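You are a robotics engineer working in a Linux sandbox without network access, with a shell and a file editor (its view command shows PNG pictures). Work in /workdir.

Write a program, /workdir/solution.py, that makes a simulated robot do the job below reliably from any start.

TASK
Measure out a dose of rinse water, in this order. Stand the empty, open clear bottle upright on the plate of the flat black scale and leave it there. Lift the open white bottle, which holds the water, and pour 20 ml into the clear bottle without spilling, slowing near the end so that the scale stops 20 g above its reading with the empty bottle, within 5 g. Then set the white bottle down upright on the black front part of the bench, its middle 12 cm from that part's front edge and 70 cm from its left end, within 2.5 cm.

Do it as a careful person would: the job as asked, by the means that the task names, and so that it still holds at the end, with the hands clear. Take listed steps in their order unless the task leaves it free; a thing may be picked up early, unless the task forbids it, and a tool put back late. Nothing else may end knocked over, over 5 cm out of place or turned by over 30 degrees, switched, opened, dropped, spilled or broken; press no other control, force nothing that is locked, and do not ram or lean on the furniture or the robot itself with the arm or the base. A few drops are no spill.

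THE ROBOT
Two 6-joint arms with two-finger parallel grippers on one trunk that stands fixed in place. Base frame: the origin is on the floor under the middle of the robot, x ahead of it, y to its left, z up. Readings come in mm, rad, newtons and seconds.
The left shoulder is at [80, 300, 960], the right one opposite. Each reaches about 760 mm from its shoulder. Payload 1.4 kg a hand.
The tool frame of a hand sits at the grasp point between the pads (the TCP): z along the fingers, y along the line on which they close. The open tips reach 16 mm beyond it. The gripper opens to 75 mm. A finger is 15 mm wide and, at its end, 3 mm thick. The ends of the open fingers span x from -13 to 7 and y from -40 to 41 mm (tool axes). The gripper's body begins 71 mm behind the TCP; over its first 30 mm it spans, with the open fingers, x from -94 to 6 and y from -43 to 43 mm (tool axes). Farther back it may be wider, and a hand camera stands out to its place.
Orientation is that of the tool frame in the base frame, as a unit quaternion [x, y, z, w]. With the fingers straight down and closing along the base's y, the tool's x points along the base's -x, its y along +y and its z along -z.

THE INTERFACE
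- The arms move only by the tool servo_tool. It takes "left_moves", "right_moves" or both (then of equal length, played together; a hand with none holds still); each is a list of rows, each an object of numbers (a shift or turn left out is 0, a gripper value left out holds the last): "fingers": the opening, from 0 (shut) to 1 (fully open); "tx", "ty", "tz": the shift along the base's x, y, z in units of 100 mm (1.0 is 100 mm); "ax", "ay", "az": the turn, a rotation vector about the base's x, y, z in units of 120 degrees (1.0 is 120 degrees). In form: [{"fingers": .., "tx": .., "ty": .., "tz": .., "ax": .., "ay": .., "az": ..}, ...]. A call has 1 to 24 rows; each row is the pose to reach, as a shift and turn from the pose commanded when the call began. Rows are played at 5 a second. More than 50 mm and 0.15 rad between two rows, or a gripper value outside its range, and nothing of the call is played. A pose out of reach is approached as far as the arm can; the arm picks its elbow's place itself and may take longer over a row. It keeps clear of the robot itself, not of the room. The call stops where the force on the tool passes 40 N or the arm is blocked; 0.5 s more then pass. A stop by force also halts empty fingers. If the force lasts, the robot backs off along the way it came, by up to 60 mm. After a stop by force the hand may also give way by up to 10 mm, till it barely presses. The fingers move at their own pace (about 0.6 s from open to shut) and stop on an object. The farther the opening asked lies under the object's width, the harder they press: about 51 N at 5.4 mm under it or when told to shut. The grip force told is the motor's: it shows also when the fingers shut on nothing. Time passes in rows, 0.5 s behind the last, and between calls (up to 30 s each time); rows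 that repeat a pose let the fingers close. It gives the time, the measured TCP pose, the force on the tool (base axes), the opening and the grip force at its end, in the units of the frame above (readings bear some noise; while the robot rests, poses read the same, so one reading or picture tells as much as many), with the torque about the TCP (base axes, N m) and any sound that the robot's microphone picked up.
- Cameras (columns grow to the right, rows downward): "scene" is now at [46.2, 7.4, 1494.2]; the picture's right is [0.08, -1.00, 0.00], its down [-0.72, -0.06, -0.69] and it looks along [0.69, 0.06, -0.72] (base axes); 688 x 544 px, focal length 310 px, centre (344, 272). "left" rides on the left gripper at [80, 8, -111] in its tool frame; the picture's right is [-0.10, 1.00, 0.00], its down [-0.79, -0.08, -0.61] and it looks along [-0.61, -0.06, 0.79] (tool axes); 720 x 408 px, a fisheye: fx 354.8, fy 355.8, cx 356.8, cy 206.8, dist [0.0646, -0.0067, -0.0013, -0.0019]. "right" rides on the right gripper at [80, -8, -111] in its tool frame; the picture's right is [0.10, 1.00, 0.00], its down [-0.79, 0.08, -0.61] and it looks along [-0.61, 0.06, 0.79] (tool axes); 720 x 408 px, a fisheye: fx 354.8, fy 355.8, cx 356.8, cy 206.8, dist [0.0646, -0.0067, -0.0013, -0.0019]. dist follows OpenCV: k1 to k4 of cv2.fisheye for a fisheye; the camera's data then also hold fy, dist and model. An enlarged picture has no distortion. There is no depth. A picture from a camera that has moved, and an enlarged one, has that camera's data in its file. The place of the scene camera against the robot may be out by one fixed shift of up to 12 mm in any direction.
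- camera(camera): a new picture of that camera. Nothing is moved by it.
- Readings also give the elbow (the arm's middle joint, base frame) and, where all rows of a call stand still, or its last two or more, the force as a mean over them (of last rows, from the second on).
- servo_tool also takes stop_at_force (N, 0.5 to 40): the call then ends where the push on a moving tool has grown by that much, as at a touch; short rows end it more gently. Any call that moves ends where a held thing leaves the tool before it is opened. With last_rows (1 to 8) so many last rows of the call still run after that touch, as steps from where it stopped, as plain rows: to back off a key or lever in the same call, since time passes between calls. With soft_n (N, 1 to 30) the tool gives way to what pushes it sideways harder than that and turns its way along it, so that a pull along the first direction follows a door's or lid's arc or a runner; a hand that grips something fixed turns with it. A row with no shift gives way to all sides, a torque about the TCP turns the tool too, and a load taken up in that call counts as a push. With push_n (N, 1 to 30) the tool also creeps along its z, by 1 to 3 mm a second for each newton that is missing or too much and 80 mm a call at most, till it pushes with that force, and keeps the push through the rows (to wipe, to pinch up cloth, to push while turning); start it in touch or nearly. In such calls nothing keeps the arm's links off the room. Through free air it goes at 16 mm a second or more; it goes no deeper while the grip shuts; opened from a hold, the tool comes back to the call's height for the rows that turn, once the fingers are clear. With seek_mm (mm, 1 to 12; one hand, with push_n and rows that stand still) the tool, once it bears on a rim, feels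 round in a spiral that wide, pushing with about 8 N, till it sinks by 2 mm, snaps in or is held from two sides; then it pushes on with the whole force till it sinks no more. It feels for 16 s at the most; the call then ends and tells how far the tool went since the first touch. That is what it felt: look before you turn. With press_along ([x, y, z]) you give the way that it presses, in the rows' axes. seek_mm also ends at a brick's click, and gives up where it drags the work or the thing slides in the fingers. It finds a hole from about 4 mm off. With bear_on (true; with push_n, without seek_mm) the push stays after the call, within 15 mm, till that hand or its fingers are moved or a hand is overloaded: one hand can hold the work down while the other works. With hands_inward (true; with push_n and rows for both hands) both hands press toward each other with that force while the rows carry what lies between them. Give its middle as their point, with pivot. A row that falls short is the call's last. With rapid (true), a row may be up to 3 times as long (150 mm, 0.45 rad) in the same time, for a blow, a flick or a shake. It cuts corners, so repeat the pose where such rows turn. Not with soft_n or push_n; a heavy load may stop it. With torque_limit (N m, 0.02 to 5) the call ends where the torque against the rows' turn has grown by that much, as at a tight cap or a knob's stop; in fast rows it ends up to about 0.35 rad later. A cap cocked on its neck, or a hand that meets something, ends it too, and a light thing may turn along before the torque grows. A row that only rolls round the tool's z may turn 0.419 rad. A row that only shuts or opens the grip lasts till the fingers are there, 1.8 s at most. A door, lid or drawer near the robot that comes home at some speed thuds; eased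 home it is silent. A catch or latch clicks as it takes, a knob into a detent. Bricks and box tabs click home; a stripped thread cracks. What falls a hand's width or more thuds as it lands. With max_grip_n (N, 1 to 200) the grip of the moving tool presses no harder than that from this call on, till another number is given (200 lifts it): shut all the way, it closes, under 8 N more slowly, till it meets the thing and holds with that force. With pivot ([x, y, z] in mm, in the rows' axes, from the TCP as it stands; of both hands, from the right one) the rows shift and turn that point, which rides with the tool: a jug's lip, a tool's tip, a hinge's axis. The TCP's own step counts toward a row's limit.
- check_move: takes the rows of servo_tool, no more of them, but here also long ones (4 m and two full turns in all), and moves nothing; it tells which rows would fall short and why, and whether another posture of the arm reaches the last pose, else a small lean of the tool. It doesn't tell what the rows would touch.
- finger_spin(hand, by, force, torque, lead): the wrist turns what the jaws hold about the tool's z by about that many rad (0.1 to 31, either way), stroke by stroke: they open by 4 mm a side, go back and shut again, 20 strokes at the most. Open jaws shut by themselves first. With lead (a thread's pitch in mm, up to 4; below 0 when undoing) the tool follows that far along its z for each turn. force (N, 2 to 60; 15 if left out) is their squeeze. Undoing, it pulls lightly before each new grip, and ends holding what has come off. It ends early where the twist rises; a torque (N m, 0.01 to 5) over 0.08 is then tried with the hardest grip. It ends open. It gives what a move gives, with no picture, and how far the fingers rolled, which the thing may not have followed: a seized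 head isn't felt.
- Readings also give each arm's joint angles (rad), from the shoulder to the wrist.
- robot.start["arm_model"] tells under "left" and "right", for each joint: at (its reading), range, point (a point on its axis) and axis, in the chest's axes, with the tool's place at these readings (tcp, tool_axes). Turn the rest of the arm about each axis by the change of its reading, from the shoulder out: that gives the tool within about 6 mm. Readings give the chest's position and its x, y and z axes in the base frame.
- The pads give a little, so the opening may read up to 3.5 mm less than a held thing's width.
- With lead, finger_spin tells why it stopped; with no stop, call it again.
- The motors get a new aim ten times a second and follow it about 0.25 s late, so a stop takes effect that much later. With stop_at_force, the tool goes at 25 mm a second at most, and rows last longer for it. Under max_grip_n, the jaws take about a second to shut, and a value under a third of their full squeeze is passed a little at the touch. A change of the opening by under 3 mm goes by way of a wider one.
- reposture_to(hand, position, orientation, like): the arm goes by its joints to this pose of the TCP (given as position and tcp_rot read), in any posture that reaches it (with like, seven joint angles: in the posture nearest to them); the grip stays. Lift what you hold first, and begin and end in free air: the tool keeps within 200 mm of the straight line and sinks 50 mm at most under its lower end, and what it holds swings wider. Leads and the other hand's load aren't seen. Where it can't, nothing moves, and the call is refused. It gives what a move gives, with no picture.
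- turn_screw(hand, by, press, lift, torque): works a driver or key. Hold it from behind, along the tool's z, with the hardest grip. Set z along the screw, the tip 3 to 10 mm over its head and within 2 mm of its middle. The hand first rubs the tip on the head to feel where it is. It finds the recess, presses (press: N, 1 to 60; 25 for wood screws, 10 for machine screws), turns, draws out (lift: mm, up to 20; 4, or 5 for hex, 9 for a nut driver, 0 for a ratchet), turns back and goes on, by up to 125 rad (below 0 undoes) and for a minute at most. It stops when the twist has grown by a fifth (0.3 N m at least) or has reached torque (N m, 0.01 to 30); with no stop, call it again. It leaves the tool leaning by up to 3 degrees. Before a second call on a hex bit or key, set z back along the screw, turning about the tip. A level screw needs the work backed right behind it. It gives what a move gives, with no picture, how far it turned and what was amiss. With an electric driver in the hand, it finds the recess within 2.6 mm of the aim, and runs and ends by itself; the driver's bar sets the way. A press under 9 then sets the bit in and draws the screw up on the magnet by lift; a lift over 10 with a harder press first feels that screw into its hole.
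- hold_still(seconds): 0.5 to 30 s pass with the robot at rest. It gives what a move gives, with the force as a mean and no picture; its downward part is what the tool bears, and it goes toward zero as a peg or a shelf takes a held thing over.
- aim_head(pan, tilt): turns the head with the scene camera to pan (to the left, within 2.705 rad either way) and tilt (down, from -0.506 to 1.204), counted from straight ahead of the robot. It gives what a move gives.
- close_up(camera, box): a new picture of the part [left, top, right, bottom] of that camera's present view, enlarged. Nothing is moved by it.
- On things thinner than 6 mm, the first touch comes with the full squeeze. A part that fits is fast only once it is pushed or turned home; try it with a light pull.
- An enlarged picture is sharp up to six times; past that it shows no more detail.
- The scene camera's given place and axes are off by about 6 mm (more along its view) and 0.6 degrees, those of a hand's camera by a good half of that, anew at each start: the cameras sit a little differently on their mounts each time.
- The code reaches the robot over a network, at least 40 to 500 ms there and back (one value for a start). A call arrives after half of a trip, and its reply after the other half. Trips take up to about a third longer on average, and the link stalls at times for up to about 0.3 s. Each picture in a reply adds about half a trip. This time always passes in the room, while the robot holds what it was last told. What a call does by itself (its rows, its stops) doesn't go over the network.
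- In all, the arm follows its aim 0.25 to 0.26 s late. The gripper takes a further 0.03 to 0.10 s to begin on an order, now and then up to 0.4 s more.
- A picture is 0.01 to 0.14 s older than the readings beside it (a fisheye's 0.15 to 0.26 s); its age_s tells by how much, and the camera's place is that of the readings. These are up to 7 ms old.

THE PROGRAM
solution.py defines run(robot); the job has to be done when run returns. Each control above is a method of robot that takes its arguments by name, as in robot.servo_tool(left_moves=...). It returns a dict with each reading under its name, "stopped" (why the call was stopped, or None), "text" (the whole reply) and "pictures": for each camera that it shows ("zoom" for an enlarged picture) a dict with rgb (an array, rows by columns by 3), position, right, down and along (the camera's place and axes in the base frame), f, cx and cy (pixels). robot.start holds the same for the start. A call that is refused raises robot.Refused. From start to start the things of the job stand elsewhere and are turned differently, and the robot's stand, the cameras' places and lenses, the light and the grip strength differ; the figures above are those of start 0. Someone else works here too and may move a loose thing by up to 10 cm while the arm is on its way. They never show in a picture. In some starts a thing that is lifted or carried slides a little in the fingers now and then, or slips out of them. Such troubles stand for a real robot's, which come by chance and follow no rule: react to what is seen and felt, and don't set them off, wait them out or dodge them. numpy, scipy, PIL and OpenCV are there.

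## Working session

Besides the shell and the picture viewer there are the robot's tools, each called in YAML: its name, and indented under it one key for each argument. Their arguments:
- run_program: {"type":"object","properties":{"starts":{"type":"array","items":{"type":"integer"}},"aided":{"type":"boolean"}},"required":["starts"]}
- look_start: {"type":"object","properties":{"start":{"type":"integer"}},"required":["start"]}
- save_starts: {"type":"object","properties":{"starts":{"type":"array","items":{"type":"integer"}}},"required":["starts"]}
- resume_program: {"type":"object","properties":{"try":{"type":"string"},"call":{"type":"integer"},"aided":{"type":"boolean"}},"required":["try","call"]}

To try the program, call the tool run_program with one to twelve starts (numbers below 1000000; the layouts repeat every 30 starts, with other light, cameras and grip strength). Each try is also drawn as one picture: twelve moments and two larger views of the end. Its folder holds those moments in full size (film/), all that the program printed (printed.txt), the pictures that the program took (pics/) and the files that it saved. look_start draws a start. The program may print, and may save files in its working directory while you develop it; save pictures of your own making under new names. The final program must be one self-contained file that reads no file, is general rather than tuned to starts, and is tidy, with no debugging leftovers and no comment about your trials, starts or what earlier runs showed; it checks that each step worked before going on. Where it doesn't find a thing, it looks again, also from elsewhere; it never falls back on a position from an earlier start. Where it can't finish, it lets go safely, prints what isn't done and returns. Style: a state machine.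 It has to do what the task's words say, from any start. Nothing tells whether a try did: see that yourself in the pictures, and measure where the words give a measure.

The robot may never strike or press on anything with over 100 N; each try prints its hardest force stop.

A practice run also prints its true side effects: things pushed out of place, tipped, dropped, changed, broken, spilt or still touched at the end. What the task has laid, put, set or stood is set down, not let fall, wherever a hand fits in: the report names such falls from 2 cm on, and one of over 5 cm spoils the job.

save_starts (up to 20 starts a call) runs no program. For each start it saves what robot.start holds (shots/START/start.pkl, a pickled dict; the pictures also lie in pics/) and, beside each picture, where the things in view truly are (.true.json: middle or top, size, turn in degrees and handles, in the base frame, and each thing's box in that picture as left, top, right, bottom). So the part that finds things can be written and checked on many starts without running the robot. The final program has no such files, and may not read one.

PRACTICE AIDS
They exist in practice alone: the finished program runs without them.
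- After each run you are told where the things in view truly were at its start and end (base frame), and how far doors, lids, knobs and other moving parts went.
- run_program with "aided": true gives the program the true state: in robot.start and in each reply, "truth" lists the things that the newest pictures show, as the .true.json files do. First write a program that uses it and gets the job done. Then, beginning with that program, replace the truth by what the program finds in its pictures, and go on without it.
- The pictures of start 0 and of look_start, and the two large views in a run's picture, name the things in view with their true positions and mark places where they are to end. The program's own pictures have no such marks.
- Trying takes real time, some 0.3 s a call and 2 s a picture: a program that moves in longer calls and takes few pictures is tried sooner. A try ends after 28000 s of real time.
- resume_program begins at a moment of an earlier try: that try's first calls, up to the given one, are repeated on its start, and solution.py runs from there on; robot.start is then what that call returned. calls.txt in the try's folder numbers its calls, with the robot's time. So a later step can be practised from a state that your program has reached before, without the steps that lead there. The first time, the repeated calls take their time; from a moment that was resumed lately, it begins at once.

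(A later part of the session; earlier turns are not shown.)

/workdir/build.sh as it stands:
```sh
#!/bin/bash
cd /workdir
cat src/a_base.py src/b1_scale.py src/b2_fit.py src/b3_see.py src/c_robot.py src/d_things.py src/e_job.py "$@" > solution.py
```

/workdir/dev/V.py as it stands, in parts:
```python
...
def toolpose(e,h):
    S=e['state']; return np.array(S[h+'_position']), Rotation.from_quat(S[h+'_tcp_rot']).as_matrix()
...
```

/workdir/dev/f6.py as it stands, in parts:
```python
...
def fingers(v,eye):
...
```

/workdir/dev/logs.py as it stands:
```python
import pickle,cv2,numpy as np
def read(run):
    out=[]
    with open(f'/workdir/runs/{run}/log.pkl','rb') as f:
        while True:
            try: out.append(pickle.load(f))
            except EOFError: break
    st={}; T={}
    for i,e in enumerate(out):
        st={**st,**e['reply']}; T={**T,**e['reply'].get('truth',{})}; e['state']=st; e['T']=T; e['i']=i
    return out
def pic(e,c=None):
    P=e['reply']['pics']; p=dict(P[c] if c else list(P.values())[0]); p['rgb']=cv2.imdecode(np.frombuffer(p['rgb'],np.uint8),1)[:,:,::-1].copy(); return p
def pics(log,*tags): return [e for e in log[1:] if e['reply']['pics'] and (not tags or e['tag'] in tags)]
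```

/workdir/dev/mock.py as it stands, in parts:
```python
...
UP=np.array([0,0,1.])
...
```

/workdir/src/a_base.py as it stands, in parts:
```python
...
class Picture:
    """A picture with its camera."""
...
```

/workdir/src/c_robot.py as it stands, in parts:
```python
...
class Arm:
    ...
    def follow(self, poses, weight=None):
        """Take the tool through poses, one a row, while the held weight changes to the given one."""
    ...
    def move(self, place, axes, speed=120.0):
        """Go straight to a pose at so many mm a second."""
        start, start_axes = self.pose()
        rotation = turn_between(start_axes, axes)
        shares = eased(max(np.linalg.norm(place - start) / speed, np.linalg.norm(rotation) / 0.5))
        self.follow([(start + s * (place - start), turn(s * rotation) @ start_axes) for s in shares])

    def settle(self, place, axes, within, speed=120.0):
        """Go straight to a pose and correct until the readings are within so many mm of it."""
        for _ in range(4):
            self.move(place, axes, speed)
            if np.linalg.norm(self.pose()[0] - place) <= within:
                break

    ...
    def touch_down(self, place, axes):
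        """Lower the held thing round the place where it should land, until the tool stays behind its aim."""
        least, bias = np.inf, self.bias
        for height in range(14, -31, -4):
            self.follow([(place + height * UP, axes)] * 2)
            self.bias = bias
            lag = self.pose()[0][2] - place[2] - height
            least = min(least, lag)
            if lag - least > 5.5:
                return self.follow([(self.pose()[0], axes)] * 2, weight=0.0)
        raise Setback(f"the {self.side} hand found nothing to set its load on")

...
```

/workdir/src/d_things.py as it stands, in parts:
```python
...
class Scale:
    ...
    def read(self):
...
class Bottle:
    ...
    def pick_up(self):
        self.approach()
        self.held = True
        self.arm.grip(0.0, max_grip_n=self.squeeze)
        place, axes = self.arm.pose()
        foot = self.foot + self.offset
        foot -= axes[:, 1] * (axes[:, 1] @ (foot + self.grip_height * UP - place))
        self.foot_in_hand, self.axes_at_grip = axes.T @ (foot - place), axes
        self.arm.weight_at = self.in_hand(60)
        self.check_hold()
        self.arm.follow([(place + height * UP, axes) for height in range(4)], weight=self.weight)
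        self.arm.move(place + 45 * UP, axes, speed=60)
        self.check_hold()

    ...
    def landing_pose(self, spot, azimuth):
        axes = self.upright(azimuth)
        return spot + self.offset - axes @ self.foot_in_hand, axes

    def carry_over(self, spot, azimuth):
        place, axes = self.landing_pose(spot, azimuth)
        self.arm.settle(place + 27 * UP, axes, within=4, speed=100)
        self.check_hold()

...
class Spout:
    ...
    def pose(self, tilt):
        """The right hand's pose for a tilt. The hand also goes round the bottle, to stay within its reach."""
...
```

```bash
cd /workdir && grep -v "grams" runs/017_start15/printed.txt | cut -c1-175 | head -75; for s in 10 11 12 13 14 16 17; do echo == $s; grep -E "!!|##|^[A-Z_]+:|before opening|lags|approached|cut short|stands off" runs/017_start$s/printed.txt | cut -c1-150; done
```

```text
   0.0 #  0 SURVEY [0 s]
  16.8 # 10   look_for white bottle 85 [0.95] [15.2  0.1  0. ]
  16.8 # 11   look_for clear bottle 85 [0.89] [15.9  8.5  0. ]
  16.8 # 11   goal err [12.   4.9  0. ] display [515.7  25.7 778. ] 0.0
  16.8 # 11 FETCH_CLEAR [32 s]
  24.5 # 14   look_for clear bottle 12 [0.89] [15.7  8.4  0. ]
  24.5 # 15   sight clear bottle 20 [0.93] arm-true [-3.  -5.1  9.8] skew [-0.5  3.5  0.5] slip [ 2.6  1.9 -2.7] tilt 0
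  28.2 # 17   sight clear bottle 8 [0.98] arm-true [-3.8 -4.8 11. ] skew [-0.5  3.6  0.5] slip [ 2.6  1.9 -2.7] tilt 0
  28.2 # 17     off centre 0.7
  30.4 # 19   sight clear bottle 8 [0.98] arm-true [-3.4 -3.6 11.8] skew [-0.4  3.7  0.4] slip [ 2.6  1.9 -2.7] tilt 0
  30.4 # 19     off centre 1.3
  32.6 # 21   sight clear bottle 8 [1.03] arm-true [-2.9 -2.3 11.8] skew [-0.4  3.9  0.4] slip [ 2.6  1.9 -2.7] tilt 0
  32.6 # 21     off centre 0.1
  34.8 # 22   approached; true foot [592. 173. 760.] 0 was [592. 173. 760.]
  39.7 # 25   picked clear bottle 65.2 19.1
  39.7 # 25 PLACE_CLEAR [73 s]
  47.9 # 33   lags [ 1.5  0.8  4.9  9.1 -0.2] landed at 10.9
  47.9 # 34   before opening [585.   4. 778.] 1
  51.8 # 36   set clear bottle offset [-14.9 -12.7  22.7]
  51.8 # 36 TARE [99 s]
  53.5 # 38   sight clear bottle 14 [0.99] arm-true [-3.6 -4.6 13.3] skew [-0.3  3.2  0.3] slip [ 2.6  1.9 -2.7] tilt 0
  58.2 # 44 FETCH_WHITE [111 s]
  63.3 # 47   look_for white bottle 12 [0.83] [15.3  0.   0. ]
  63.3 # 48   sight white bottle 20 [0.72] arm-true [0.4 4.4 3.9] skew [-0.4  0.9  0.8] slip [2.3 0.7 0.9] tilt 0
  66.7 # 50   sight white bottle 8 [0.71] arm-true [-0.2  3.5  4.8] skew [-0.4  0.6  0.8] slip [2.3 0.7 0.9] tilt 0
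  66.7 # 50     off centre 0.3
  68.8 # 52   sight white bottle 8 [0.85] arm-true [-0.5  1.   5.3] skew [-0.4  0.6  0.8] slip [2.3 0.7 0.9] tilt 0
  68.8 # 52     off centre 1.2
  70.9 # 54   sight white bottle 8 [0.69] arm-true [0.6 0.  5.9] skew [-0.5  0.1  1. ] slip [2.3 0.7 0.9] tilt 0
  70.9 # 54     off centre 1.1
  73.0 # 55   approached; true foot [ 650. -178.  760.] 0 was [ 650. -178.  760.]
  78.0 # 58   picked white bottle 67.0 30.8
  78.0 # 58 BRING [152 s]
  78.0 # 59   look_for clear bottle 12 [1.16] [14.5  4.4  0. ]
  80.1 # 61   sight clear bottle 14 [1.01] arm-true [-3.6 -4.2 10.9] skew [-0.3  3.9  0.2] slip [ 2.6  1.9 -2.7] tilt 0
  87.0 # 64   glance [0.72, 1.57] err [-1.3 -3.2 -5.6] tilt 55.0 read 54.9 true 53 lip [-33.5  -2.2  17.4]
  90.4 # 66   sight clear bottle 14 [0.92] arm-true [-2.7  0.3  9.8] skew [ 1.   3.4 -1.4] slip [ 2.6  1.9 -2.7] tilt 0
  90.4 # 67   glance [0.61, 1.53] err [-0.3 -3.1 -5.4] tilt 55.0 read 54.9 true 53 lip [-32.7  -1.6  17.4]
  90.4 # 67 AIM [197 s]
  94.8 # 69   glance [0.64, 1.43] err [ 0.1 -0.   0.4] tilt 63.0 read 63.0 true 61 lip [-8.5  3.  23.7]
  98.0 # 71   glance [0.62, 1.37] err [ 0.2 -0.1  1.5] tilt 68.0 read 67.8 true 66 lip [-5.2  1.3 20.5]
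 101.1 # 73   glance [0.62, 1.35] err [ 0.4 -2.1  1.2] tilt 72.0 read 72.1 true 69 lip [-3.3  3.  17.6]
 104.7 # 75   sight clear bottle 14 [0.95] arm-true [-5.2 -6.5 12.1] skew [-0.2  3.8  0.1] slip [ 2.6  1.9 -2.7] tilt 0
 104.7 # 76   glance [0.62, 1.19] err [-0.5 -2.5  1.2] tilt 72.0 read 72.1 true 69 lip [-3.3  3.  16.6]
 104.7 # 76 POUR [269 s]
 109.9 # 80   glance [0.62, 1.17] err [-0.  -0.3  0.4] tilt 72.5 read 72.5 true 69 lip [-3.   5.7 15.6]
 113.4 # 83   glance [0.61, 1.2] err [-0.6 -2.9  0.7] tilt 73.0 read 73.2 true 69 lip [-3.4  8.1 15.6]
 116.8 # 84 WEIGH [356 s]
the pour was cut short
 120.6 # 90 AIM [368 s]
 121.9 # 92   glance [0.61, 1.45] err [-0.6 -3.2  1. ] tilt 63.0 read 63.0 true 59 lip [-10.4   7.   25.2]
 121.9 # 93   glance [0.61, 1.43] err [-0.6 -3.2  1. ] tilt 63.0 read 63.0 true 59 lip [-11.    7.8  25.2]
 127.2 # 95   sight clear bottle 14 [0.94] arm-true [-2.6 -0.7  9.8] skew [ 1.   3.1 -1.3] slip [ 2.6  1.9 -2.7] tilt 0
 127.2 # 96   glance [0.65, 1.48] err [ 0.3 -2.   1.1] tilt 63.0 read 63.0 true 59 lip [-11.8   7.2  25.2]
 131.4 # 98   glance [0.63, 1.42] err [ 0.2 -0.2  1.7] tilt 68.0 read 67.7 true 63 lip [-7.6  9.2 24.2]
 134.9 #100   glance [0.62, 1.33] err [0.  0.4 0.7] tilt 72.0 read 72.1 true 67 lip [-4.7  8.8 14.2]
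 138.5 #102   sight clear bottle 14 [0.96] arm-true [-4.7 -6.5 12.5] skew [-0.2  3.7  0.2] slip [ 2.6  1.9 -2.7] tilt 0
 138.5 #103   glance [0.59, 1.21] err [-0.1 -0.8  0.6] tilt 72.0 read 72.1 true 67 lip [-4.7  8.8 14.2]
 138.5 #103 POUR [449 s]
 143.8 #107   glance [0.6, 1.17] err [-0.   0.2 -0.9] tilt 72.5 read 72.7 true 68 lip [-0.7  9.2 10.9]
 147.2 #110   glance [0.61, 1.17] err [-0.1 -0.4 -0.2] tilt 73.0 read 73.0 true 68 lip [-0.7  9.1 13.9]
 150.2 #113   glance [0.62, 1.16] err [0.1 0.3 0.1] tilt 73.5 read 73.7 true 69 lip [-0.3 10.1 16.6]
 154.3 #117   glance [0.62, 1.16] err [ 0.  -0.1  0.7] tilt 74.0 read 74.1 true 69 lip [-0.6  8.3 13.6]
 158.9 #121   glance [0.63, 1.17] err [0.2 0.7 0.9] tilt 74.5 read 74.6 true 70 lip [ 2.   9.3 14.3]
 162.4 #124   glance [0.63, 1.14] err [-0.2 -0.8 -0.2] tilt 75.0 read 75.2 true 71 lip [ 1.5  8.6 11. ]
 165.8 #127   glance [0.61, 1.11] err [-0.1 -0.2 -0.2] tilt 75.5 read 75.8 true 71 lip [ 1.5  9.  11. ]
 169.5 #130   glance [0.63, 1.1] err [0.1 0.3 0. ] tilt 76.0 read 76.3 true 72 lip [2.5 9.7 9.7]
 173.0 #133   glance [0.61, 1.09] err [ 0.1  0.3 -0.2] tilt 76.5 read 76.6 true 72 lip [ 1.9 10.3 10.7]
 176.8 #136   glance [0.62, 1.1] err [-0.1 -0.3 -0.5] tilt 77.0 read 77.0 true 72 lip [ 1.9 10.1 11.7]
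 180.6 #139   glance [0.62, 1.09] err [0.  0.1 0.2] tilt 77.5 read 77.8 true 73 lip [ 1.9  9.3 12.4]
 184.1 #142   glance [0.61, 1.09] err [0.1 0.2 0.4] tilt 78.0 read 78.5 true 74 lip [ 2.1  9.2 11.1]
 187.6 #145   glance [0.61, 1.08] err [0.  0.1 0.1] tilt 78.5 read 78.4 true 74 lip [ 2.8  8.2 11.1]
 191.0 #148   glance [0.61, 1.07] err [-0.  -0.3  0.5] tilt 79.0 read 78.9 true 74 lip [ 2.9  9.4 12.1]
 194.6 #151   glance [0.62, 1.04] err [0.  0.  0.2] tilt 79.5 read 79.8 true 75 lip [ 1.7  9.9 13.8]
 198.3 #154   glance [0.62, 1.04] err [-0.   0.1 -0.2] tilt 80.0 read 79.9 true 75 lip [ 3.1  9.4 10.8]
== 10
  34.8 # 22   approached; true foot [513. 254. 760.] 0 was [513. 254. 760.]
  49.8 # 35   lags [ 1.3  0.5  1.2  1.4  3.   7.1 -0.1] landed at 1.0
  49.8 # 36   before opening [500.  78. 778.] 1
  75.7 # 59   approached; true foot [542. -83. 760.] 0 was [542. -83. 760.]
 187.3 #159   lags [-0.1  1.1  1.7  1.5  2.4  6.9 -0.8] landed at 0.1
 187.3 #160   before opening [ 464. -142.  760.] 0
== 11
  38.8 # 21   approached; true foot [555. 230. 760.] 0 was [555. 230. 760.]
  57.8 # 34   lags [-0.5 -1.9 -1.5 -0.7  3.3  7.4 -0.5] landed at 0.9
  57.8 # 35   before opening [541.   3. 778.] 0
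  88.9 # 56   approached; true foot [ 573. -137.  760.] 0 was [ 573. -137.  760.]
 213.4 #144   lags [-0.9 -0.6 -0.6 -0.3  2.2  6.  -0.4] landed at -0.4
 213.4 #145   before opening [ 460. -191.  760.] 0
== 12
  38.4 # 22   approached; true foot [534. 249. 760.] 0 was [534. 249. 760.]
  55.5 # 35   lags [ 1.6  0.1  1.1 -0.1  4.   7.7  0.5] landed at 2.2
  55.5 # 36   before opening [551.  80. 778.] 1
  90.3 # 63   approached; true foot [ 578. -101.  760.] 0 was [ 578. -101.  760.]
 237.4 #173   lags [-1.7 -1.1 -1.6 -1.3  2.7  6.9 -0.5] landed at 0.4
 237.4 #174   before opening [ 515. -141.  760.] 0
== 13
  43.5 # 24   approached; true foot [585. 264. 760.] 0 was [585. 264. 760.]
  63.2 # 37   lags [-0.6 -0.6 -1.4 -0.4  3.8  7.9 -0.3] landed at 1.6
  63.2 # 38   before opening [542.  33. 778.] 0
  98.1 # 61   approached; true foot [ 609. -144.  760.] 0 was [ 609. -144.  760.]
 270.2 #174   lags [-1.3 -0.   1.2  0.6  3.2  7.2 -0.7] landed at 0.5
 270.2 #175   before opening [ 511. -185.  760.] 0
== 14
  40.1 # 22   approached; true foot [586. 173. 760.] 0 was [586. 173. 760.]
  55.1 # 32   lags [ 4.3  8.4 13.1 -0.3] landed at 18.8
  55.1 # 33   before opening [626.   4. 778.] 0
  86.7 # 54   approached; true foot [ 645. -157.  760.] 0 was [ 645. -157.  760.]
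 236.9 #160   lags [-0.8 -1.7 -0.3  1.4  5.1 -0.6] landed at 2.5
 236.9 #161   before opening [ 561. -187.  760.] 0
== 16
  44.5 # 24   approached; true foot [534. 244. 760.] 0 was [534. 244. 760.]
  66.1 # 37   lags [1.6 0.3 0.2 0.3 4.4 8.1 0.2] landed at 2.3
  66.1 # 38   before opening [525.   2. 778.] 0
 100.7 # 61   approached; true foot [ 567. -148.  760.] 0 was [ 567. -148.  760.]
 237.3 #149   lags [-1.8 -2.9 -2.2 -0.8  1.6  5.6 -0.1] landed at -0.5
 237.3 #150   before opening [ 462. -188.  760.] 1
== 17
  41.6 # 22   approached; true foot [632. 242. 760.] 0 was [632. 242. 760.]
  61.7 # 35   lags [0.8 0.2 0.4 0.6 4.5 8.7 0. ] landed at 2.7
  61.7 # 36   before opening [605.   5. 778.] 1
  94.0 # 57   approached; true foot [ 655. -161.  760.] 0 was [ 655. -161.  760.]
 255.3 #163   lags [ 0.9 -0.1  0.6 -0.3  2.1  6.7 -0.6] landed at 0.1
 255.3 #164   before opening [ 511. -186.  760.] 0
```

```bash
cd /workdir && cat > dev/q3.py <<'E'
from V import *
ims=[]
for run in sys.argv[1:]:
    L=read(run)
    e=[e for e in L if e['tag']=='look_for' and e['reply']['pics']][-2]
    p=Picture(pic(e)); ims.append(cv2.resize((255*(p.rgb[130:540,150:560,::-1]/255)**.6).astype(np.uint8),(380,380)))
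    cv2.putText(ims[-1],run,(5,20),0,.7,(0,255,0),2)
while len(ims)%4: ims.append(ims[0]*0)
cv2.imwrite('v/a.png',np.vstack([np.hstack(ims[i:i+4]) for i in range(0,len(ims),4)]))
E
python dev/q3.py $(cd runs; ls -d 017_*)
```

```text
(no output)
```

View /workdir/v/a.png

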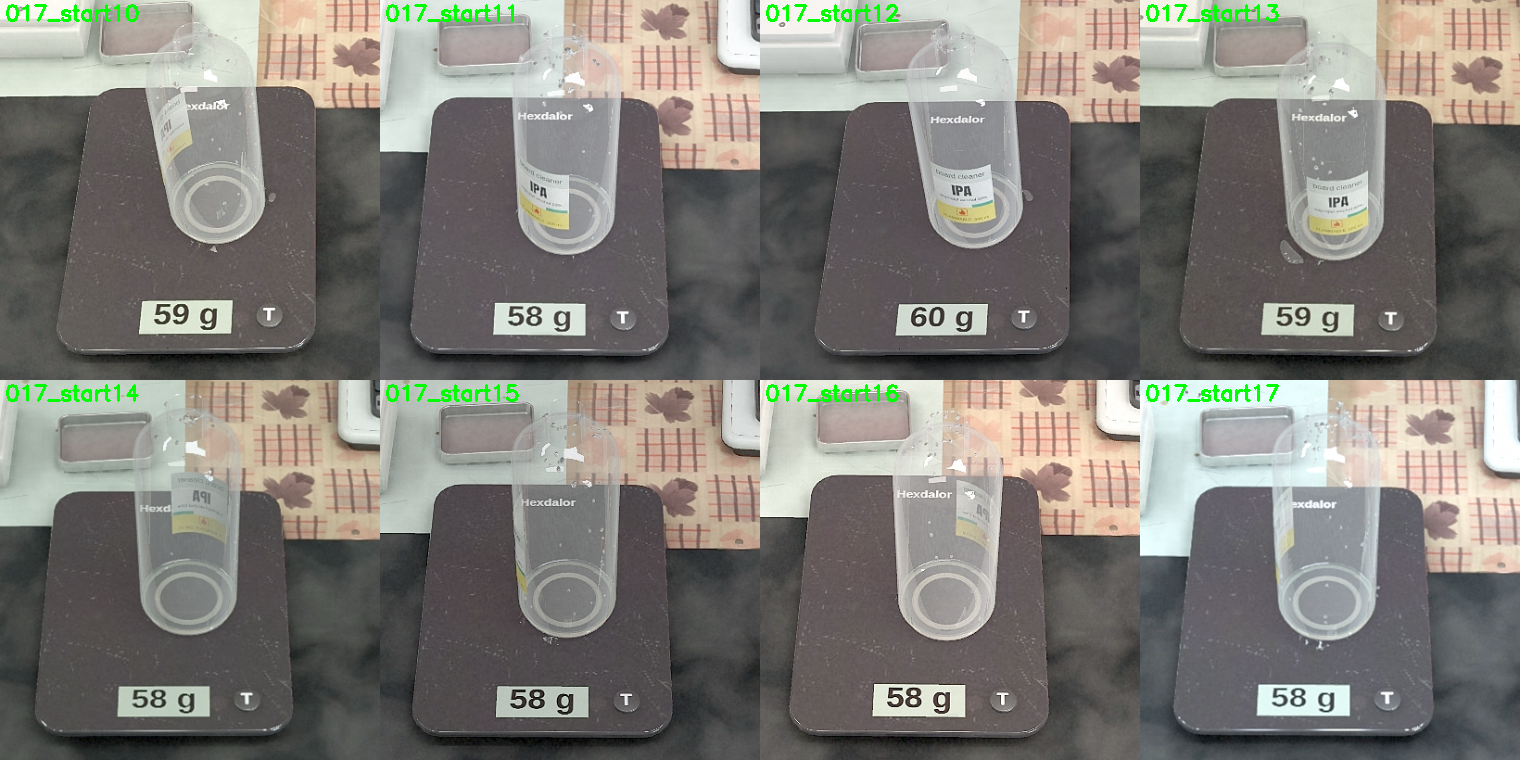

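```bash
cd /workdir && cat > dev/q14.py <<'E'
from V import *
run,side,a,b=sys.argv[1],sys.argv[2],int(sys.argv[3]),int(sys.argv[4])
L=read(run); nm={'left':'clear spray bottle','right':'alcohol refill bottle'}[side]; last=None
for e in L[a:b]:
    t=e['reply']['truth'].get(nm)
    if not t or side+'_position' not in e['reply']: continue
    P,R=toolpose(e,side); d=R.T@(np.array(t['centre'])-P)
    if last is None or np.linalg.norm(d-last)>1.8 or len(sys.argv)>5: print(e['i'],e['tag'],e['state']['clock'],'in hand',d,'true',t['centre'],t['tilt'],'w',e['state'][side+'_gripper_width'],e['state'][side+'_grasp_force']); last=d
E
python dev/q14.py 017_start14 left 22 36 all; python dev/q14.py 017_start15 left 22 37 all;  python dev/q14.py 017_start15 right 55 210; echo; python dev/q14.py 017_start14 right 54 165; echo;  python dev/q14.py 017_start13 right 61 178
```

```text
22 move 40.1 in hand [20.   1.2 14. ] true [586.0, 173.0, 850.0] 0 w 75.0 0.0
23 grip 42.8 in hand [19.5  1.2 13.6] true [586.0, 173.0, 851.0] 0 w 65.0 16.8
24 pick_up 44.4 in hand [21.   1.5 14.5] true [586.0, 173.0, 851.0] 0 w 65.0 16.7
25 move 46.2 in hand [35.1  2.3 22.3] true [586.0, 174.0, 879.0] 1 w 64.8 16.9
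27 move 49.3 in hand [36.8  5.  22.9] true [621.0, 7.0, 879.0] 0 w 64.8 16.6
29 touch_down 51.2 in hand [35.9  5.6 21.7] true [623.0, 6.0, 869.0] 1 w 64.8 16.4
30 touch_down 52.5 in hand [35.7  5.6 22.4] true [624.0, 5.0, 869.0] 1 w 64.8 17.1
31 touch_down 53.9 in hand [36.8  6.  22. ] true [627.0, 4.0, 869.0] 2 w 64.8 16.7
32 touch_down 55.1 in hand [36.1  5.2 22.4] true [626.0, 4.0, 869.0] 0 w 64.8 16.6
34 grip 58.4 in hand [37.8  3.3 22.6] true [625.0, 4.0, 868.0] 0 w 75.0 0.1
35 move 60.4 in hand [19.4  6.9 78.9] true [625.0, 4.0, 868.0] 0 w 75.0 0.1
22 move 34.8 in hand [25.   3.  17.7] true [592.0, 173.0, 850.0] 0 w 75.1 0.0
23 grip 36.9 in hand [24.2  1.7 17.4] true [592.0, 172.0, 851.0] 0 w 65.2 19.9
24 pick_up 38.3 in hand [26.1  1.7 18.2] true [591.0, 172.0, 851.0] 1 w 65.2 19.7
25 move 39.7 in hand [26.6  2.4 18.2] true [591.0, 173.0, 894.0] 0 w 65.2 19.1
27 move 42.4 in hand [35.1  8.6 21.2] true [583.0, 6.0, 884.0] 0 w 65.0 18.7
29 touch_down 43.7 in hand [35.5  8.1 21. ] true [583.0, 5.0, 873.0] 1 w 65.0 18.4
30 touch_down 44.7 in hand [34.8  5.5 20.7] true [582.0, 5.0, 869.0] 1 w 65.0 18.9
31 touch_down 45.8 in hand [34.8  7.3 21. ] true [584.0, 4.0, 869.0] 1 w 65.0 19.2
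32 touch_down 46.9 in hand [35.3  7.2 20.6] true [586.0, 3.0, 869.0] 2 w 65.0 18.9
33 touch_down 47.9 in hand [35.1  7.7 20.4] true [585.0, 4.0, 869.0] 1 w 65.0 19.1
35 grip 49.9 in hand [35.7  8.7 21.2] true [586.0, 5.0, 868.0] 0 w 75.1 0.1
36 move 51.8 in hand [22.3 10.  79.2] true [586.0, 5.0, 868.0] 0 w 75.1 0.0
55 move 73.0 in hand [4.4 0.2 4.6] true [650.0, -178.0, 835.0] 0 w 75.1 0.1
56 grip 75.2 in hand [2.6 1.  5. ] true [650.0, -178.0, 835.0] 0 w 67.0 30.7
57 pick_up 76.6 in hand [5.4 1.2 4.9] true [649.0, -178.0, 835.0] 1 w 67.0 30.4
62 move 82.6 in hand [ 6.3 -2.1  4.1] true [664.0, -97.0, 907.0] 1 w 66.4 32.2
63 tilt_to 87.0 in hand [6.4 7.1 4.9] true [646.0, -75.0, 939.0] 53 w 66.2 31.7
68 tilt_to 94.8 in hand [4.9 8.5 6.5] true [637.0, -56.0, 955.0] 61 w 66.2 31.6
84 tilt_to 116.8 in hand [3.5 9.4 9.1] true [642.0, -54.0, 953.0] 59 w 66.2 30.6
97 tilt_to 131.4 in hand [5.  7.5 7.4] true [642.0, -52.0, 958.0] 63 w 66.2 31.2
104 tilt_to 142.5 in hand [4.9 8.8 8.9] true [640.0, -49.0, 952.0] 67 w 66.2 31.0
120 tilt_to 158.9 in hand [2.1 8.7 8.2] true [638.0, -46.0, 957.0] 70 w 66.2 31.0
123 tilt_to 162.4 in hand [4.2 8.8 8.4] true [638.0, -47.0, 955.0] 71 w 66.2 30.8
165 tilt_to 212.5 in hand [2.8 9.4 9.6] true [639.0, -46.0, 962.0] 78 w 66.2 31.1
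201 tilt_to 247.9 in hand [9.1 2.4 7.4] true [672.0, -88.0, 910.0] 8 w 66.2 31.7
202 move 251.1 in hand [13.6  1.1  9.7] true [508.0, -185.0, 849.0] 7 w 66.2 31.5
203 touch_down 252.1 in hand [13.5 -1.1  9.6] true [508.0, -186.0, 838.0] 7 w 66.2 32.5
206 touch_down 255.2 in hand [12.7  0.7  9.6] true [511.0, -185.0, 838.0] 7 w 66.2 31.7
208 grip 257.3 in hand [14.4  1.1 17.2] true [518.0, -183.0, 835.0] 0 w 75.1 0.0
209 move 259.1 in hand [17.8  0.2 73.9] true [518.0, -183.0, 835.0] 0 w 75.1 0.1

54 move 86.7 in hand [ 5.5 -0.5  5.8] true [645.0, -157.0, 835.0] 0 w 75.0 0.2
56 pick_up 90.6 in hand [ 8.6 -0.2  5.7] true [645.0, -157.0, 835.0] 0 w 66.2 33.9
57 move 92.2 in hand [ 8.8 -2.   5.5] true [644.0, -157.0, 877.0] 0 w 66.2 33.4
62 tilt_to 102.2 in hand [8.2 8.4 6.1] true [685.0, -76.0, 937.0] 54 w 66.2 33.7
67 tilt_to 111.2 in hand [6.  8.8 7.1] true [675.0, -57.0, 959.0] 61 w 66.2 33.2
69 tilt_to 115.1 in hand [5.1 7.8 5.8] true [673.0, -58.0, 962.0] 67 w 66.2 34.1
71 tilt_to 119.0 in hand [5.1 8.7 7.5] true [674.0, -56.0, 958.0] 71 w 66.2 33.6
87 tilt_to 142.2 in hand [ 4.  10.3  7.8] true [672.0, -54.0, 960.0] 73 w 66.2 33.7
124 tilt_to 193.5 in hand [1.7 9.6 8. ] true [671.0, -53.0, 963.0] 79 w 66.2 33.1
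146 tilt_to 215.8 in hand [3.3 9.6 7.3] true [676.0, -59.0, 961.0] 62 w 66.2 33.3
153 tilt_to 226.7 in hand [8.4 0.5 5.8] true [709.0, -99.0, 923.0] 1 w 66.2 34.0
156 touch_down 232.0 in hand [ 8.9 -1.2  6.5] true [559.0, -187.0, 840.0] 0 w 66.2 32.9
163 move 241.4 in hand [10.4  0.6 63.8] true [562.0, -187.0, 835.0] 0 w 75.0 0.0

61 move 98.1 in hand [15.4 -1.9 15. ] true [609.0, -144.0, 835.0] 0 w 74.9 0.0
63 pick_up 102.1 in hand [17.6 -1.8 14. ] true [608.0, -145.0, 835.0] 1 w 66.2 36.7
66 move 106.3 in hand [18.5 -3.4 13.7] true [609.0, -144.0, 877.0] 0 w 66.2 37.0
68 move 109.5 in hand [17.7 -6.4 12.4] true [624.0, -70.0, 910.0] 1 w 66.2 36.7
69 tilt_to 114.2 in hand [15.4 15.7 13.8] true [601.0, -45.0, 937.0] 52 w 66.2 36.4
74 tilt_to 123.6 in hand [12.9 16.8 15.3] true [590.0, -29.0, 955.0] 60 w 66.2 36.7
76 tilt_to 127.5 in hand [10.8 15.7 14.9] true [590.0, -27.0, 958.0] 65 w 66.2 36.8
85 tilt_to 142.1 in hand [ 9.7 17.7 15.2] true [589.0, -24.0, 955.0] 69 w 66.2 36.9
97 tilt_to 159.7 in hand [ 8.7 19.1 16.3] true [589.0, -23.0, 957.0] 72 w 66.2 37.3
130 tilt_to 209.9 in hand [ 6.4 19.2 16.3] true [589.0, -22.0, 962.0] 77 w 66.2 36.8
159 tilt_to 247.1 in hand [10.3 17.4 15.5] true [594.0, -26.0, 960.0] 60 w 66.2 37.2
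166 tilt_to 258.5 in hand [17.6 -2.3 12.9] true [627.0, -65.0, 917.0] 1 w 66.2 37.4
167 move 261.2 in hand [15.9 -1.6 14.7] true [508.0, -186.0, 859.0] 1 w 66.2 37.0
172 touch_down 267.6 in hand [15.9 -3.6 14.2] true [510.0, -185.0, 835.0] 1 w 66.2 36.8
173 touch_down 268.9 in hand [15.  -1.7 14.5] true [512.0, -184.0, 836.0] 2 w 66.2 36.9
177 move 274.9 in hand [20.6 -0.3 71.5] true [511.0, -184.0, 835.0] 0 w 74.9 0.2
```

```bash
cd /workdir && python - <<'E'
def sub(f,a,b):
    s=open(f).read(); assert s.count(a)==1,(f,a,s.count(a)); open(f,'w').write(s.replace(a,b))
sub('src/c_robot.py','''        least, bias = np.inf, self.bias
        for height in range(14, -31, -4):
            self.follow([(place + height * UP, axes)] * 2)
            self.bias = bias
            lag = self.pose()[0][2] - place[2] - height
            least = min(least, lag)
            if lag - least > 5.5:
''','''        lags, bias = [], self.bias
        for height in range(26, -31, -4):
            self.follow([(place + height * UP, axes)] * 2)
            self.bias = bias
            lags.append(self.pose()[0][2] - place[2] - height)
            if lags[-1] - min(lags[-3:]) > 5.5:
''')
sub('src/d_things.py','self.arm.move(place + 45 * UP, axes, speed=60)','self.arm.move(place + 50 * UP, axes, speed=60)')
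sub('src/d_things.py','''        place, axes = self.landing_pose(spot, azimuth)
        self.arm.settle(place + 27 * UP, axes, within=4, speed=100)
''','''        """Carry it over a spot, high enough to clear it even after sliding in the fingers."""
        place, axes = self.landing_pose(spot, azimuth)
        self.arm.settle(place + 36 * UP, axes, within=4, speed=100)
''')
E
./build.sh dev/x_log.py; python dev/mock.py 2 0 2>&1 | awk '{print $1,$5,$7,$9,$NF}' | tr '\n' ';' | cut -c1-900
```

```text
0 19.9 1 4.5 |;1 21.3 6 3.9 |;2 19.5 2 3.8 |;3 19.0 7 4.1 |;4 18.7 3 4.5 |;5 20.1 2 4.4 |;6 19.8 2 3.6 |;7 19.8 0 3.8 |;8 19.5 4 3.8 |;9 19.2 2 3.9 |;10 17.4 0 4.3 |;11 19.7 0 4.3 |;12 19.4 0 4.6 |;13 19.5 4 4.5 |;14 20.4 8 3.9 |;15 18.4 5 3.8 |;16 20.6 1 4.5 |;17 18.5 1 3.9 |;18 20.3 2 4.5 |;19 19.5 1 4.7 |;20 20.6 3 4.5 |;21 21.3 1 4.3 |;22 19.8 10 4.6 |;23 20.5 3 3.6 |;24 20.3 5 3.5 |;25 19.9 1 3.7 |;26 18.3 0 3.8 |;27 19.8 5 3.7 |;28 20.3 7 4.3 |;29 18.8 1 4.3 |;
```

run_program:
  starts: [18,19,20,21,22,23,24,25,26,27,28,29]
  aided: true

```text
start 18: the program ran to its end; ended at 220 s after 184 calls; force stops 0; side effects: none; picture: runs/018_start18/film.png
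truly, at the start (base frame, mm): clear spray bottle middle [589.0, 243.0, 850.0], turned 175.0 degrees; parcel scale pan top [620.0, 70.0, 778.0], turned -90.0 degrees; alcohol refill bottle middle [647.0, -147.0, 835.0], turned 38.0 degrees; repair bench top [840.0, -40.0, 760.0], turned -90.0 degrees; red refill cap middle [600.0, -250.0, 768.0], turned -90.0 degrees; parcel scale tare button middle [516.0, 15.0, 779.0], slid to -0.0 (shut 0.0, open 2.0); parcel scale middle [602.0, 70.0, 769.0], turned -90.0 degrees; red socket switch middle [750.0, 303.0, 798.0], turned to -12.0 degrees (shut -12.0, open 12.0); spray button middle [676.0, 528.0, 776.0], slid to -0.0 (shut 0.0, open 5.0); white phone frame middle [777.0, -319.0, 764.0], turned -63.0 degrees; white spray head middle [777.0, 559.0, 776.0], turned -73.0 degrees; steel screw tray middle [777.0, 120.0, 766.0], turned -86.0 degrees; main circuit board middle [791.0, -468.0, 761.0], turned -91.0 degrees
truly, at the end (base frame, mm): clear spray bottle middle [598.0, 55.0, 868.0], turned 146.0 degrees; parcel scale pan top [620.0, 70.0, 778.0], turned -90.0 degrees; alcohol refill bottle middle [514.0, -142.0, 835.0], turned 43.0 degrees; repair bench top [840.0, -40.0, 760.0], turned -90.0 degrees
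truly, parts that move: parcel scale tare button slides from 0 (shut) to 2 (open) mm: -0 at the start, -0 to -0 on the way, -0 at the end; red socket switch turns from -12 (shut) to 12 (open) degrees: -12 at the start, -12 to -12 on the way, -12 at the end; spray button slides from 0 (shut) to 5 (open) mm: -0 at the start, -0 to -0 on the way, -0 at the end
grams 38 tilt 77.0 read 77.1 true 76 lip [0.8 1.1 8.5]
 143.2 #116   glance [0.64, 1.09] err [ 0.   0.1 -0.3] tilt 77.5 read 77.7 true 76 lip [ 1.   2.8 12.5]
 143.2 #117   grams 38 tilt 77.5 read 77.7 true 76 lip [ 1.   2.8 12.5]
 146.3 #119   glance [0.66, 1.04] err [ 0.  -0.   0.2] tilt 78.0 read 78.0 true 77 lip [ 1.7  1.7 12.2]
 146.3 #120   grams 38 tilt 78.0 read 78.0 true 77 lip [ 1.7  1.7 12.2]
 149.4 #122   glance [0.66, 1.01] err [ 0.  -0.1  0.3] tilt 78.5 read 78.5 true 77 lip [ 0.3  2.3 12.2]
 149.4 #123   grams 38 tilt 78.5 read 78.5 true 77 lip [ 0.3  2.3 12.2]
 152.7 #125   glance [0.63, 0.96] err [-0.  -0.2  0.4] tilt 79.0 read 79.2 true 78 lip [ 1.8  2.2 10.8]
 152.7 #126   grams 38 tilt 79.0 read 79.2 true 78 lip [ 1.8  2.2 10.8]
 155.7 #128   glance [0.65, 0.95] err [0.1 0.3 0. ] tilt 79.5 read 79.3 true 78 lip [ 1.8  2.  11.8]
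 155.7 #129   grams 40 tilt 79.5 read 79.3 true 78 lip [ 1.8  2.  11.8]
 158.9 #131   glance [0.61, 0.94] err [-0.1 -0.2  0. ] tilt 80.0 read 80.1 true 79 lip [ 1.9  1.9 10.5]
 158.9 #132   grams 45 tilt 80.0 read 80.1 true 79 lip [ 1.9  1.9 10.5]
 162.0 #134   grams 46 tilt 80.0 read 80.1 true 79 lip [ 1.9  1.9 10.5]
 163.2 #136   glance [0.62, 0.93] err [0.1 0.2 0.3] tilt 80.5 read 80.9 true 80 lip [ 0.5  1.9 10.2]
 163.2 #137   grams 51 tilt 80.5 read 80.9 true 80 lip [ 0.5  1.9 10.2]
 165.9 #139   grams 52 tilt 80.5 read 81.0 true 80 lip [ 0.5  2.1 10.2]
 167.1 #141   grams 50 tilt 81.0 read 81.3 true 80 lip [1.1 1.3 9.2]
 168.3 #143   grams 55 tilt 81.0 read 81.3 true 80 lip [ 1.1  1.3 10.2]
 169.6 #145   grams 58 tilt 81.0 read 81.3 true 80 lip [ 1.1  1.3 10.2]
 171.7 #146 WEIGH [1467 s]
 172.8 #148   grams 62 tilt 63.0 read 62.9 true 62 lip [-8.3  1.3 23.5]
 174.1 #150   grams 62 tilt 63.0 read 62.9 true 62 lip [-8.3  1.2 23.5]
 175.3 #152   grams 62 tilt 63.0 read 62.9 true 62 lip [-8.3  1.3 23.5]
 180.5 #153 PLACE_WHITE [1506 s]
 193.1 #164   lags [ 0.3 -1.   0.  -0.4 -1.4 -1.  -0.6  2.5  6.5 -0.5] landed at 0.0
 193.1 #165   before opening [ 514. -142.  760.] 0
 196.9 #167   set white bottle offset [-0.9 -2.4  9.2]
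 196.9 #167 SURVEY [1552 s]
 213.6 #176   grams 62 
 213.6 #177   look_for clear bottle 35 [1.05] [1.9 4.2 0. ]
 213.6 #178   look_for white bottle 85 [1.05] [1.6 3.8 0. ]
 213.6 #178   goal err [2.8 1.8 0. ] display [516.5  73.5 778. ] 0.0
 217.0 #180   grams 62 
 218.2 #182   grams 62 
 219.5 #184   grams 62 
Poured 24 g; the white bottle stands 3 mm from its goal.
 219.5 #184 END [1600 s]

start 19: the program ran to its end; ended at 284 s after 188 calls; force stops 0; side effects: none; picture: runs/018_start19/film.png
truly, at the start (base frame, mm): clear spray bottle middle [585.0, 202.0, 850.0], turned -121.0 degrees; parcel scale pan top [618.0, 54.0, 778.0], turned -90.0 degrees; alcohol refill bottle middle [624.0, -107.0, 835.0], turned -53.0 degrees; repair bench top [890.0, -90.0, 760.0], turned -90.0 degrees; red refill cap middle [650.0, -300.0, 768.0], turned -90.0 degrees; parcel scale tare button middle [514.0, -1.0, 779.0], slid to -0.0 (shut 0.0, open 2.0); parcel scale middle [600.0, 54.0, 769.0], turned -90.0 degrees; spray button middle [726.0, 478.0, 776.0], slid to -0.0 (shut 0.0, open 5.0); red socket switch middle [800.0, 253.0, 798.0], turned to -12.0 degrees (shut -12.0, open 12.0); white spray head middle [827.0, 509.0, 776.0], turned -73.0 degrees; steel screw tray middle [775.0, 104.0, 766.0], turned -86.0 degrees
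truly, at the end (base frame, mm): clear spray bottle middle [597.0, 35.0, 868.0], turned -142.0 degrees; parcel scale pan top [618.0, 54.0, 778.0], turned -90.0 degrees; alcohol refill bottle middle [560.0, -182.0, 835.0], turned -63.0 degrees; repair bench top [890.0, -90.0, 760.0], turned -90.0 degrees
truly, parts that move: parcel scale tare button slides from 0 (shut) to 2 (open) mm: -0 at the start, -0 to -0 on the way, -0 at the end; spray button slides from 0 (shut) to 5 (open) mm: -0 at the start, -0 to -0 on the way, -0 at the end; red socket switch turns from -12 (shut) to 12 (open) degrees: -12 at the start, -12 to -12 on the way, -12 at the end
tilt 77.0 read 77.1 true 76 lip [0.8 1.4 9.5]
 183.1 #118   glance [0.61, 1.0] err [-0.1 -0.2 -0.1] tilt 77.5 read 77.8 true 76 lip [ 0.2  2.2 11.5]
 183.1 #119   grams 38 tilt 77.5 read 77.8 true 76 lip [ 0.2  2.2 11.5]
 187.0 #121   glance [0.62, 1.0] err [ 0.1  0.5 -0.5] tilt 78.0 read 77.9 true 76 lip [ 1.   2.7 12.5]
 187.0 #122   grams 38 tilt 78.0 read 77.9 true 76 lip [ 1.   2.7 12.5]
 191.2 #124   glance [0.58, 0.98] err [-0.1 -0.6  0.3] tilt 78.5 read 78.8 true 77 lip [0.1 0.9 9.2]
 191.2 #125   grams 38 tilt 78.5 read 78.8 true 77 lip [0.1 0.9 9.2]
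 195.5 #127   glance [0.6, 0.97] err [ 0.   0.1 -0.2] tilt 79.0 read 79.1 true 77 lip [ 0.9  1.3 11.2]
 195.5 #128   grams 38 tilt 79.0 read 79.1 true 77 lip [ 0.9  1.3 11.2]
 199.8 #130   glance [0.61, 0.94] err [0.1 0.1 0.3] tilt 79.5 read 79.3 true 78 lip [ 1.2  2.4 12.8]
 199.8 #131   grams 38 tilt 79.5 read 79.3 true 78 lip [ 1.2  2.4 12.8]
 204.2 #133   glance [0.57, 0.91] err [ 0.  -0.1  0.5] tilt 80.0 read 80.1 true 79 lip [-0.2  3.  13.5]
 204.2 #134   grams 45 tilt 80.0 read 80.1 true 79 lip [-0.2  3.  13.5]
 208.0 #136   grams 47 tilt 80.0 read 80.2 true 79 lip [-0.2  3.1 13.5]
 212.3 #140   glance [0.58, 0.89] err [0.2 0.4 1. ] tilt 80.5 read 80.6 true 79 lip [0.3 0.8 9.5]
 212.3 #141   grams 51 tilt 80.5 read 80.6 true 79 lip [0.5 2.2 9.5]
 216.5 #143   grams 52 tilt 80.9 read 81.0 true 79 lip [-0.2  2.9 12.5]
 218.5 #145   grams 54 tilt 80.9 read 81.0 true 79 lip [-0.2  2.8 12.5]
 220.4 #147   grams 56 tilt 80.9 read 81.0 true 79 lip [-0.2  2.9 12.5]
 222.3 #149   grams 58 tilt 80.9 read 81.0 true 79 lip [-0.2  2.9 12.5]
 225.0 #150 WEIGH [1666 s]
 226.3 #152   grams 58 tilt 63.0 read 63.0 true 61 lip [-10.7   2.2  26.7]
 228.2 #154   grams 58 tilt 63.0 read 63.0 true 61 lip [-11.5   1.6  26.7]
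 230.1 #156   grams 58 tilt 63.0 read 63.0 true 61 lip [-11.5   1.6  26.7]
 236.0 #157 PLACE_WHITE [1696 s]
 251.3 #168   lags [ 0.5  0.3  0.6  1.1  1.3  0.2  0.9  4.9  9.1 -0.6] landed at 2.5
 251.3 #169   before opening [ 559. -182.  760.] 1
 256.0 #171   set white bottle offset [-14.2   6.1  11.8]
 256.0 #171 SURVEY [1739 s]
 274.4 #180   grams 58 
 274.4 #181   look_for clear bottle 35 [1.02] [15.   2.7  0. ]
 274.4 #182   look_for white bottle 85 [1.05] [15.2 -1.3  0. ]
 274.4 #182   goal err [14.5  1.2  0. ] display [526.   56.2 778. ] 0.0
 279.6 #184   grams 58 
 281.5 #186   grams 58 
 283.4 #188   grams 58 
Poured 20 g; the white bottle stands 6 mm from its goal.
 283.4 #188 END [1777 s]

start 20: the program ran to its end; ended at 303 s after 228 calls; force stops 0; side effects: none; picture: runs/018_start20/film.png
truly, at the start (base frame, mm): clear spray bottle middle [551.0, 225.0, 850.0], turned -156.0 degrees; parcel scale pan top [554.0, 20.0, 778.0], turned -90.0 degrees; alcohol refill bottle middle [605.0, -183.0, 835.0], turned 143.0 degrees; repair bench top [840.0, -90.0, 760.0], turned -90.0 degrees; red refill cap middle [600.0, -300.0, 768.0], turned -90.0 degrees; parcel scale tare button middle [450.0, -35.0, 779.0], slid to -0.0 (shut 0.0, open 2.0); parcel scale middle [536.0, 20.0, 769.0], turned -90.0 degrees; spray button middle [676.0, 478.0, 776.0], slid to -0.0 (shut 0.0, open 5.0); red socket switch middle [750.0, 253.0, 798.0], turned to -12.0 degrees (shut -12.0, open 12.0); white spray head middle [777.0, 509.0, 776.0], turned -73.0 degrees; steel screw tray middle [711.0, 70.0, 766.0], turned -86.0 degrees; white phone frame middle [777.0, -369.0, 764.0], turned -63.0 degrees
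truly, at the end (base frame, mm): clear spray bottle middle [534.0, -1.0, 868.0], turned 174.0 degrees; parcel scale pan top [554.0, 20.0, 778.0], turned -90.0 degrees; alcohol refill bottle middle [513.0, -187.0, 835.0], turned 147.0 degrees; repair bench top [840.0, -90.0, 760.0], turned -90.0 degrees
truly, parts that move: parcel scale tare button slides from 0 (shut) to 2 (open) mm: -0 at the start, -0 to -0 on the way, -0 at the end; spray button slides from 0 (shut) to 5 (open) mm: -0 at the start, -0 to -0 on the way, -0 at the end; red socket switch turns from -12 (shut) to 12 (open) degrees: -12 at the start, -12 to -12 on the way, -12 at the end
 read 77.0 true 76 lip [ 1.2 -0.9 11.5]
 219.9 #156   glance [0.59, 0.98] err [0.  0.  0.2] tilt 77.5 read 77.6 true 77 lip [ 1.5  0.1 12.2]
 219.9 #157   grams 38 tilt 77.5 read 77.6 true 77 lip [ 1.5  0.1 12.2]
 223.4 #159   glance [0.6, 0.97] err [ 0.  -0.   0.3] tilt 78.0 read 78.1 true 77 lip [ 1.5  0.5 13.2]
 223.4 #160   grams 39 tilt 78.0 read 78.1 true 77 lip [ 1.5  0.5 12.2]
 226.6 #162   glance [0.59, 0.94] err [ 0.   0.1 -0.5] tilt 78.5 read 78.6 true 78 lip [ 0.8 -0.3 10.8]
 226.6 #163   grams 41 tilt 78.5 read 78.6 true 78 lip [ 2.2 -0.5 10.8]
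 230.3 #165   grams 41 tilt 78.5 read 78.6 true 78 lip [ 2.2 -0.4 10.8]
 231.7 #167   glance [0.59, 0.93] err [-0.   0.  -0.3] tilt 79.0 read 78.8 true 78 lip [ 0.8 -0.2 10.8]
 231.7 #168   grams 43 tilt 79.0 read 78.8 true 78 lip [ 0.8 -0.2 10.8]
 235.3 #170   grams 42 tilt 79.0 read 78.8 true 78 lip [ 0.8 -0.2 10.8]
 236.7 #172   glance [0.6, 0.92] err [0.  0.1 0.1] tilt 79.5 read 79.7 true 79 lip [ 1.5 -0.7  9.5]
 236.7 #173   grams 47 tilt 79.5 read 79.7 true 79 lip [ 1.5 -0.7  9.5]
 239.8 #175   grams 50 tilt 79.5 read 79.7 true 79 lip [ 1.5 -0.7  9.5]
 241.2 #177   grams 51 tilt 79.9 read 80.0 true 79 lip [ 1.5 -0.9 10.5]
 242.6 #179   grams 53 tilt 79.9 read 80.0 true 79 lip [ 1.5 -0.9 10.5]
 244.1 #181   grams 54 tilt 79.9 read 80.0 true 79 lip [ 1.5 -0.9 10.5]
 245.6 #183   grams 55 tilt 79.9 read 80.0 true 79 lip [ 1.5 -0.9 10.5]
 247.0 #185   grams 57 tilt 80.1 read 80.2 true 80 lip [ 1.7  0.5 11.2]
 248.5 #187   grams 57 tilt 80.1 read 80.2 true 80 lip [ 1.7  0.5 11.2]
 249.9 #189   grams 58 tilt 80.1 read 80.2 true 80 lip [ 1.7  0.5 11.2]
 252.1 #190 WEIGH [1649 s]
 253.3 #192   grams 58 tilt 63.0 read 63.1 true 62 lip [-8.4 -0.6 27.5]
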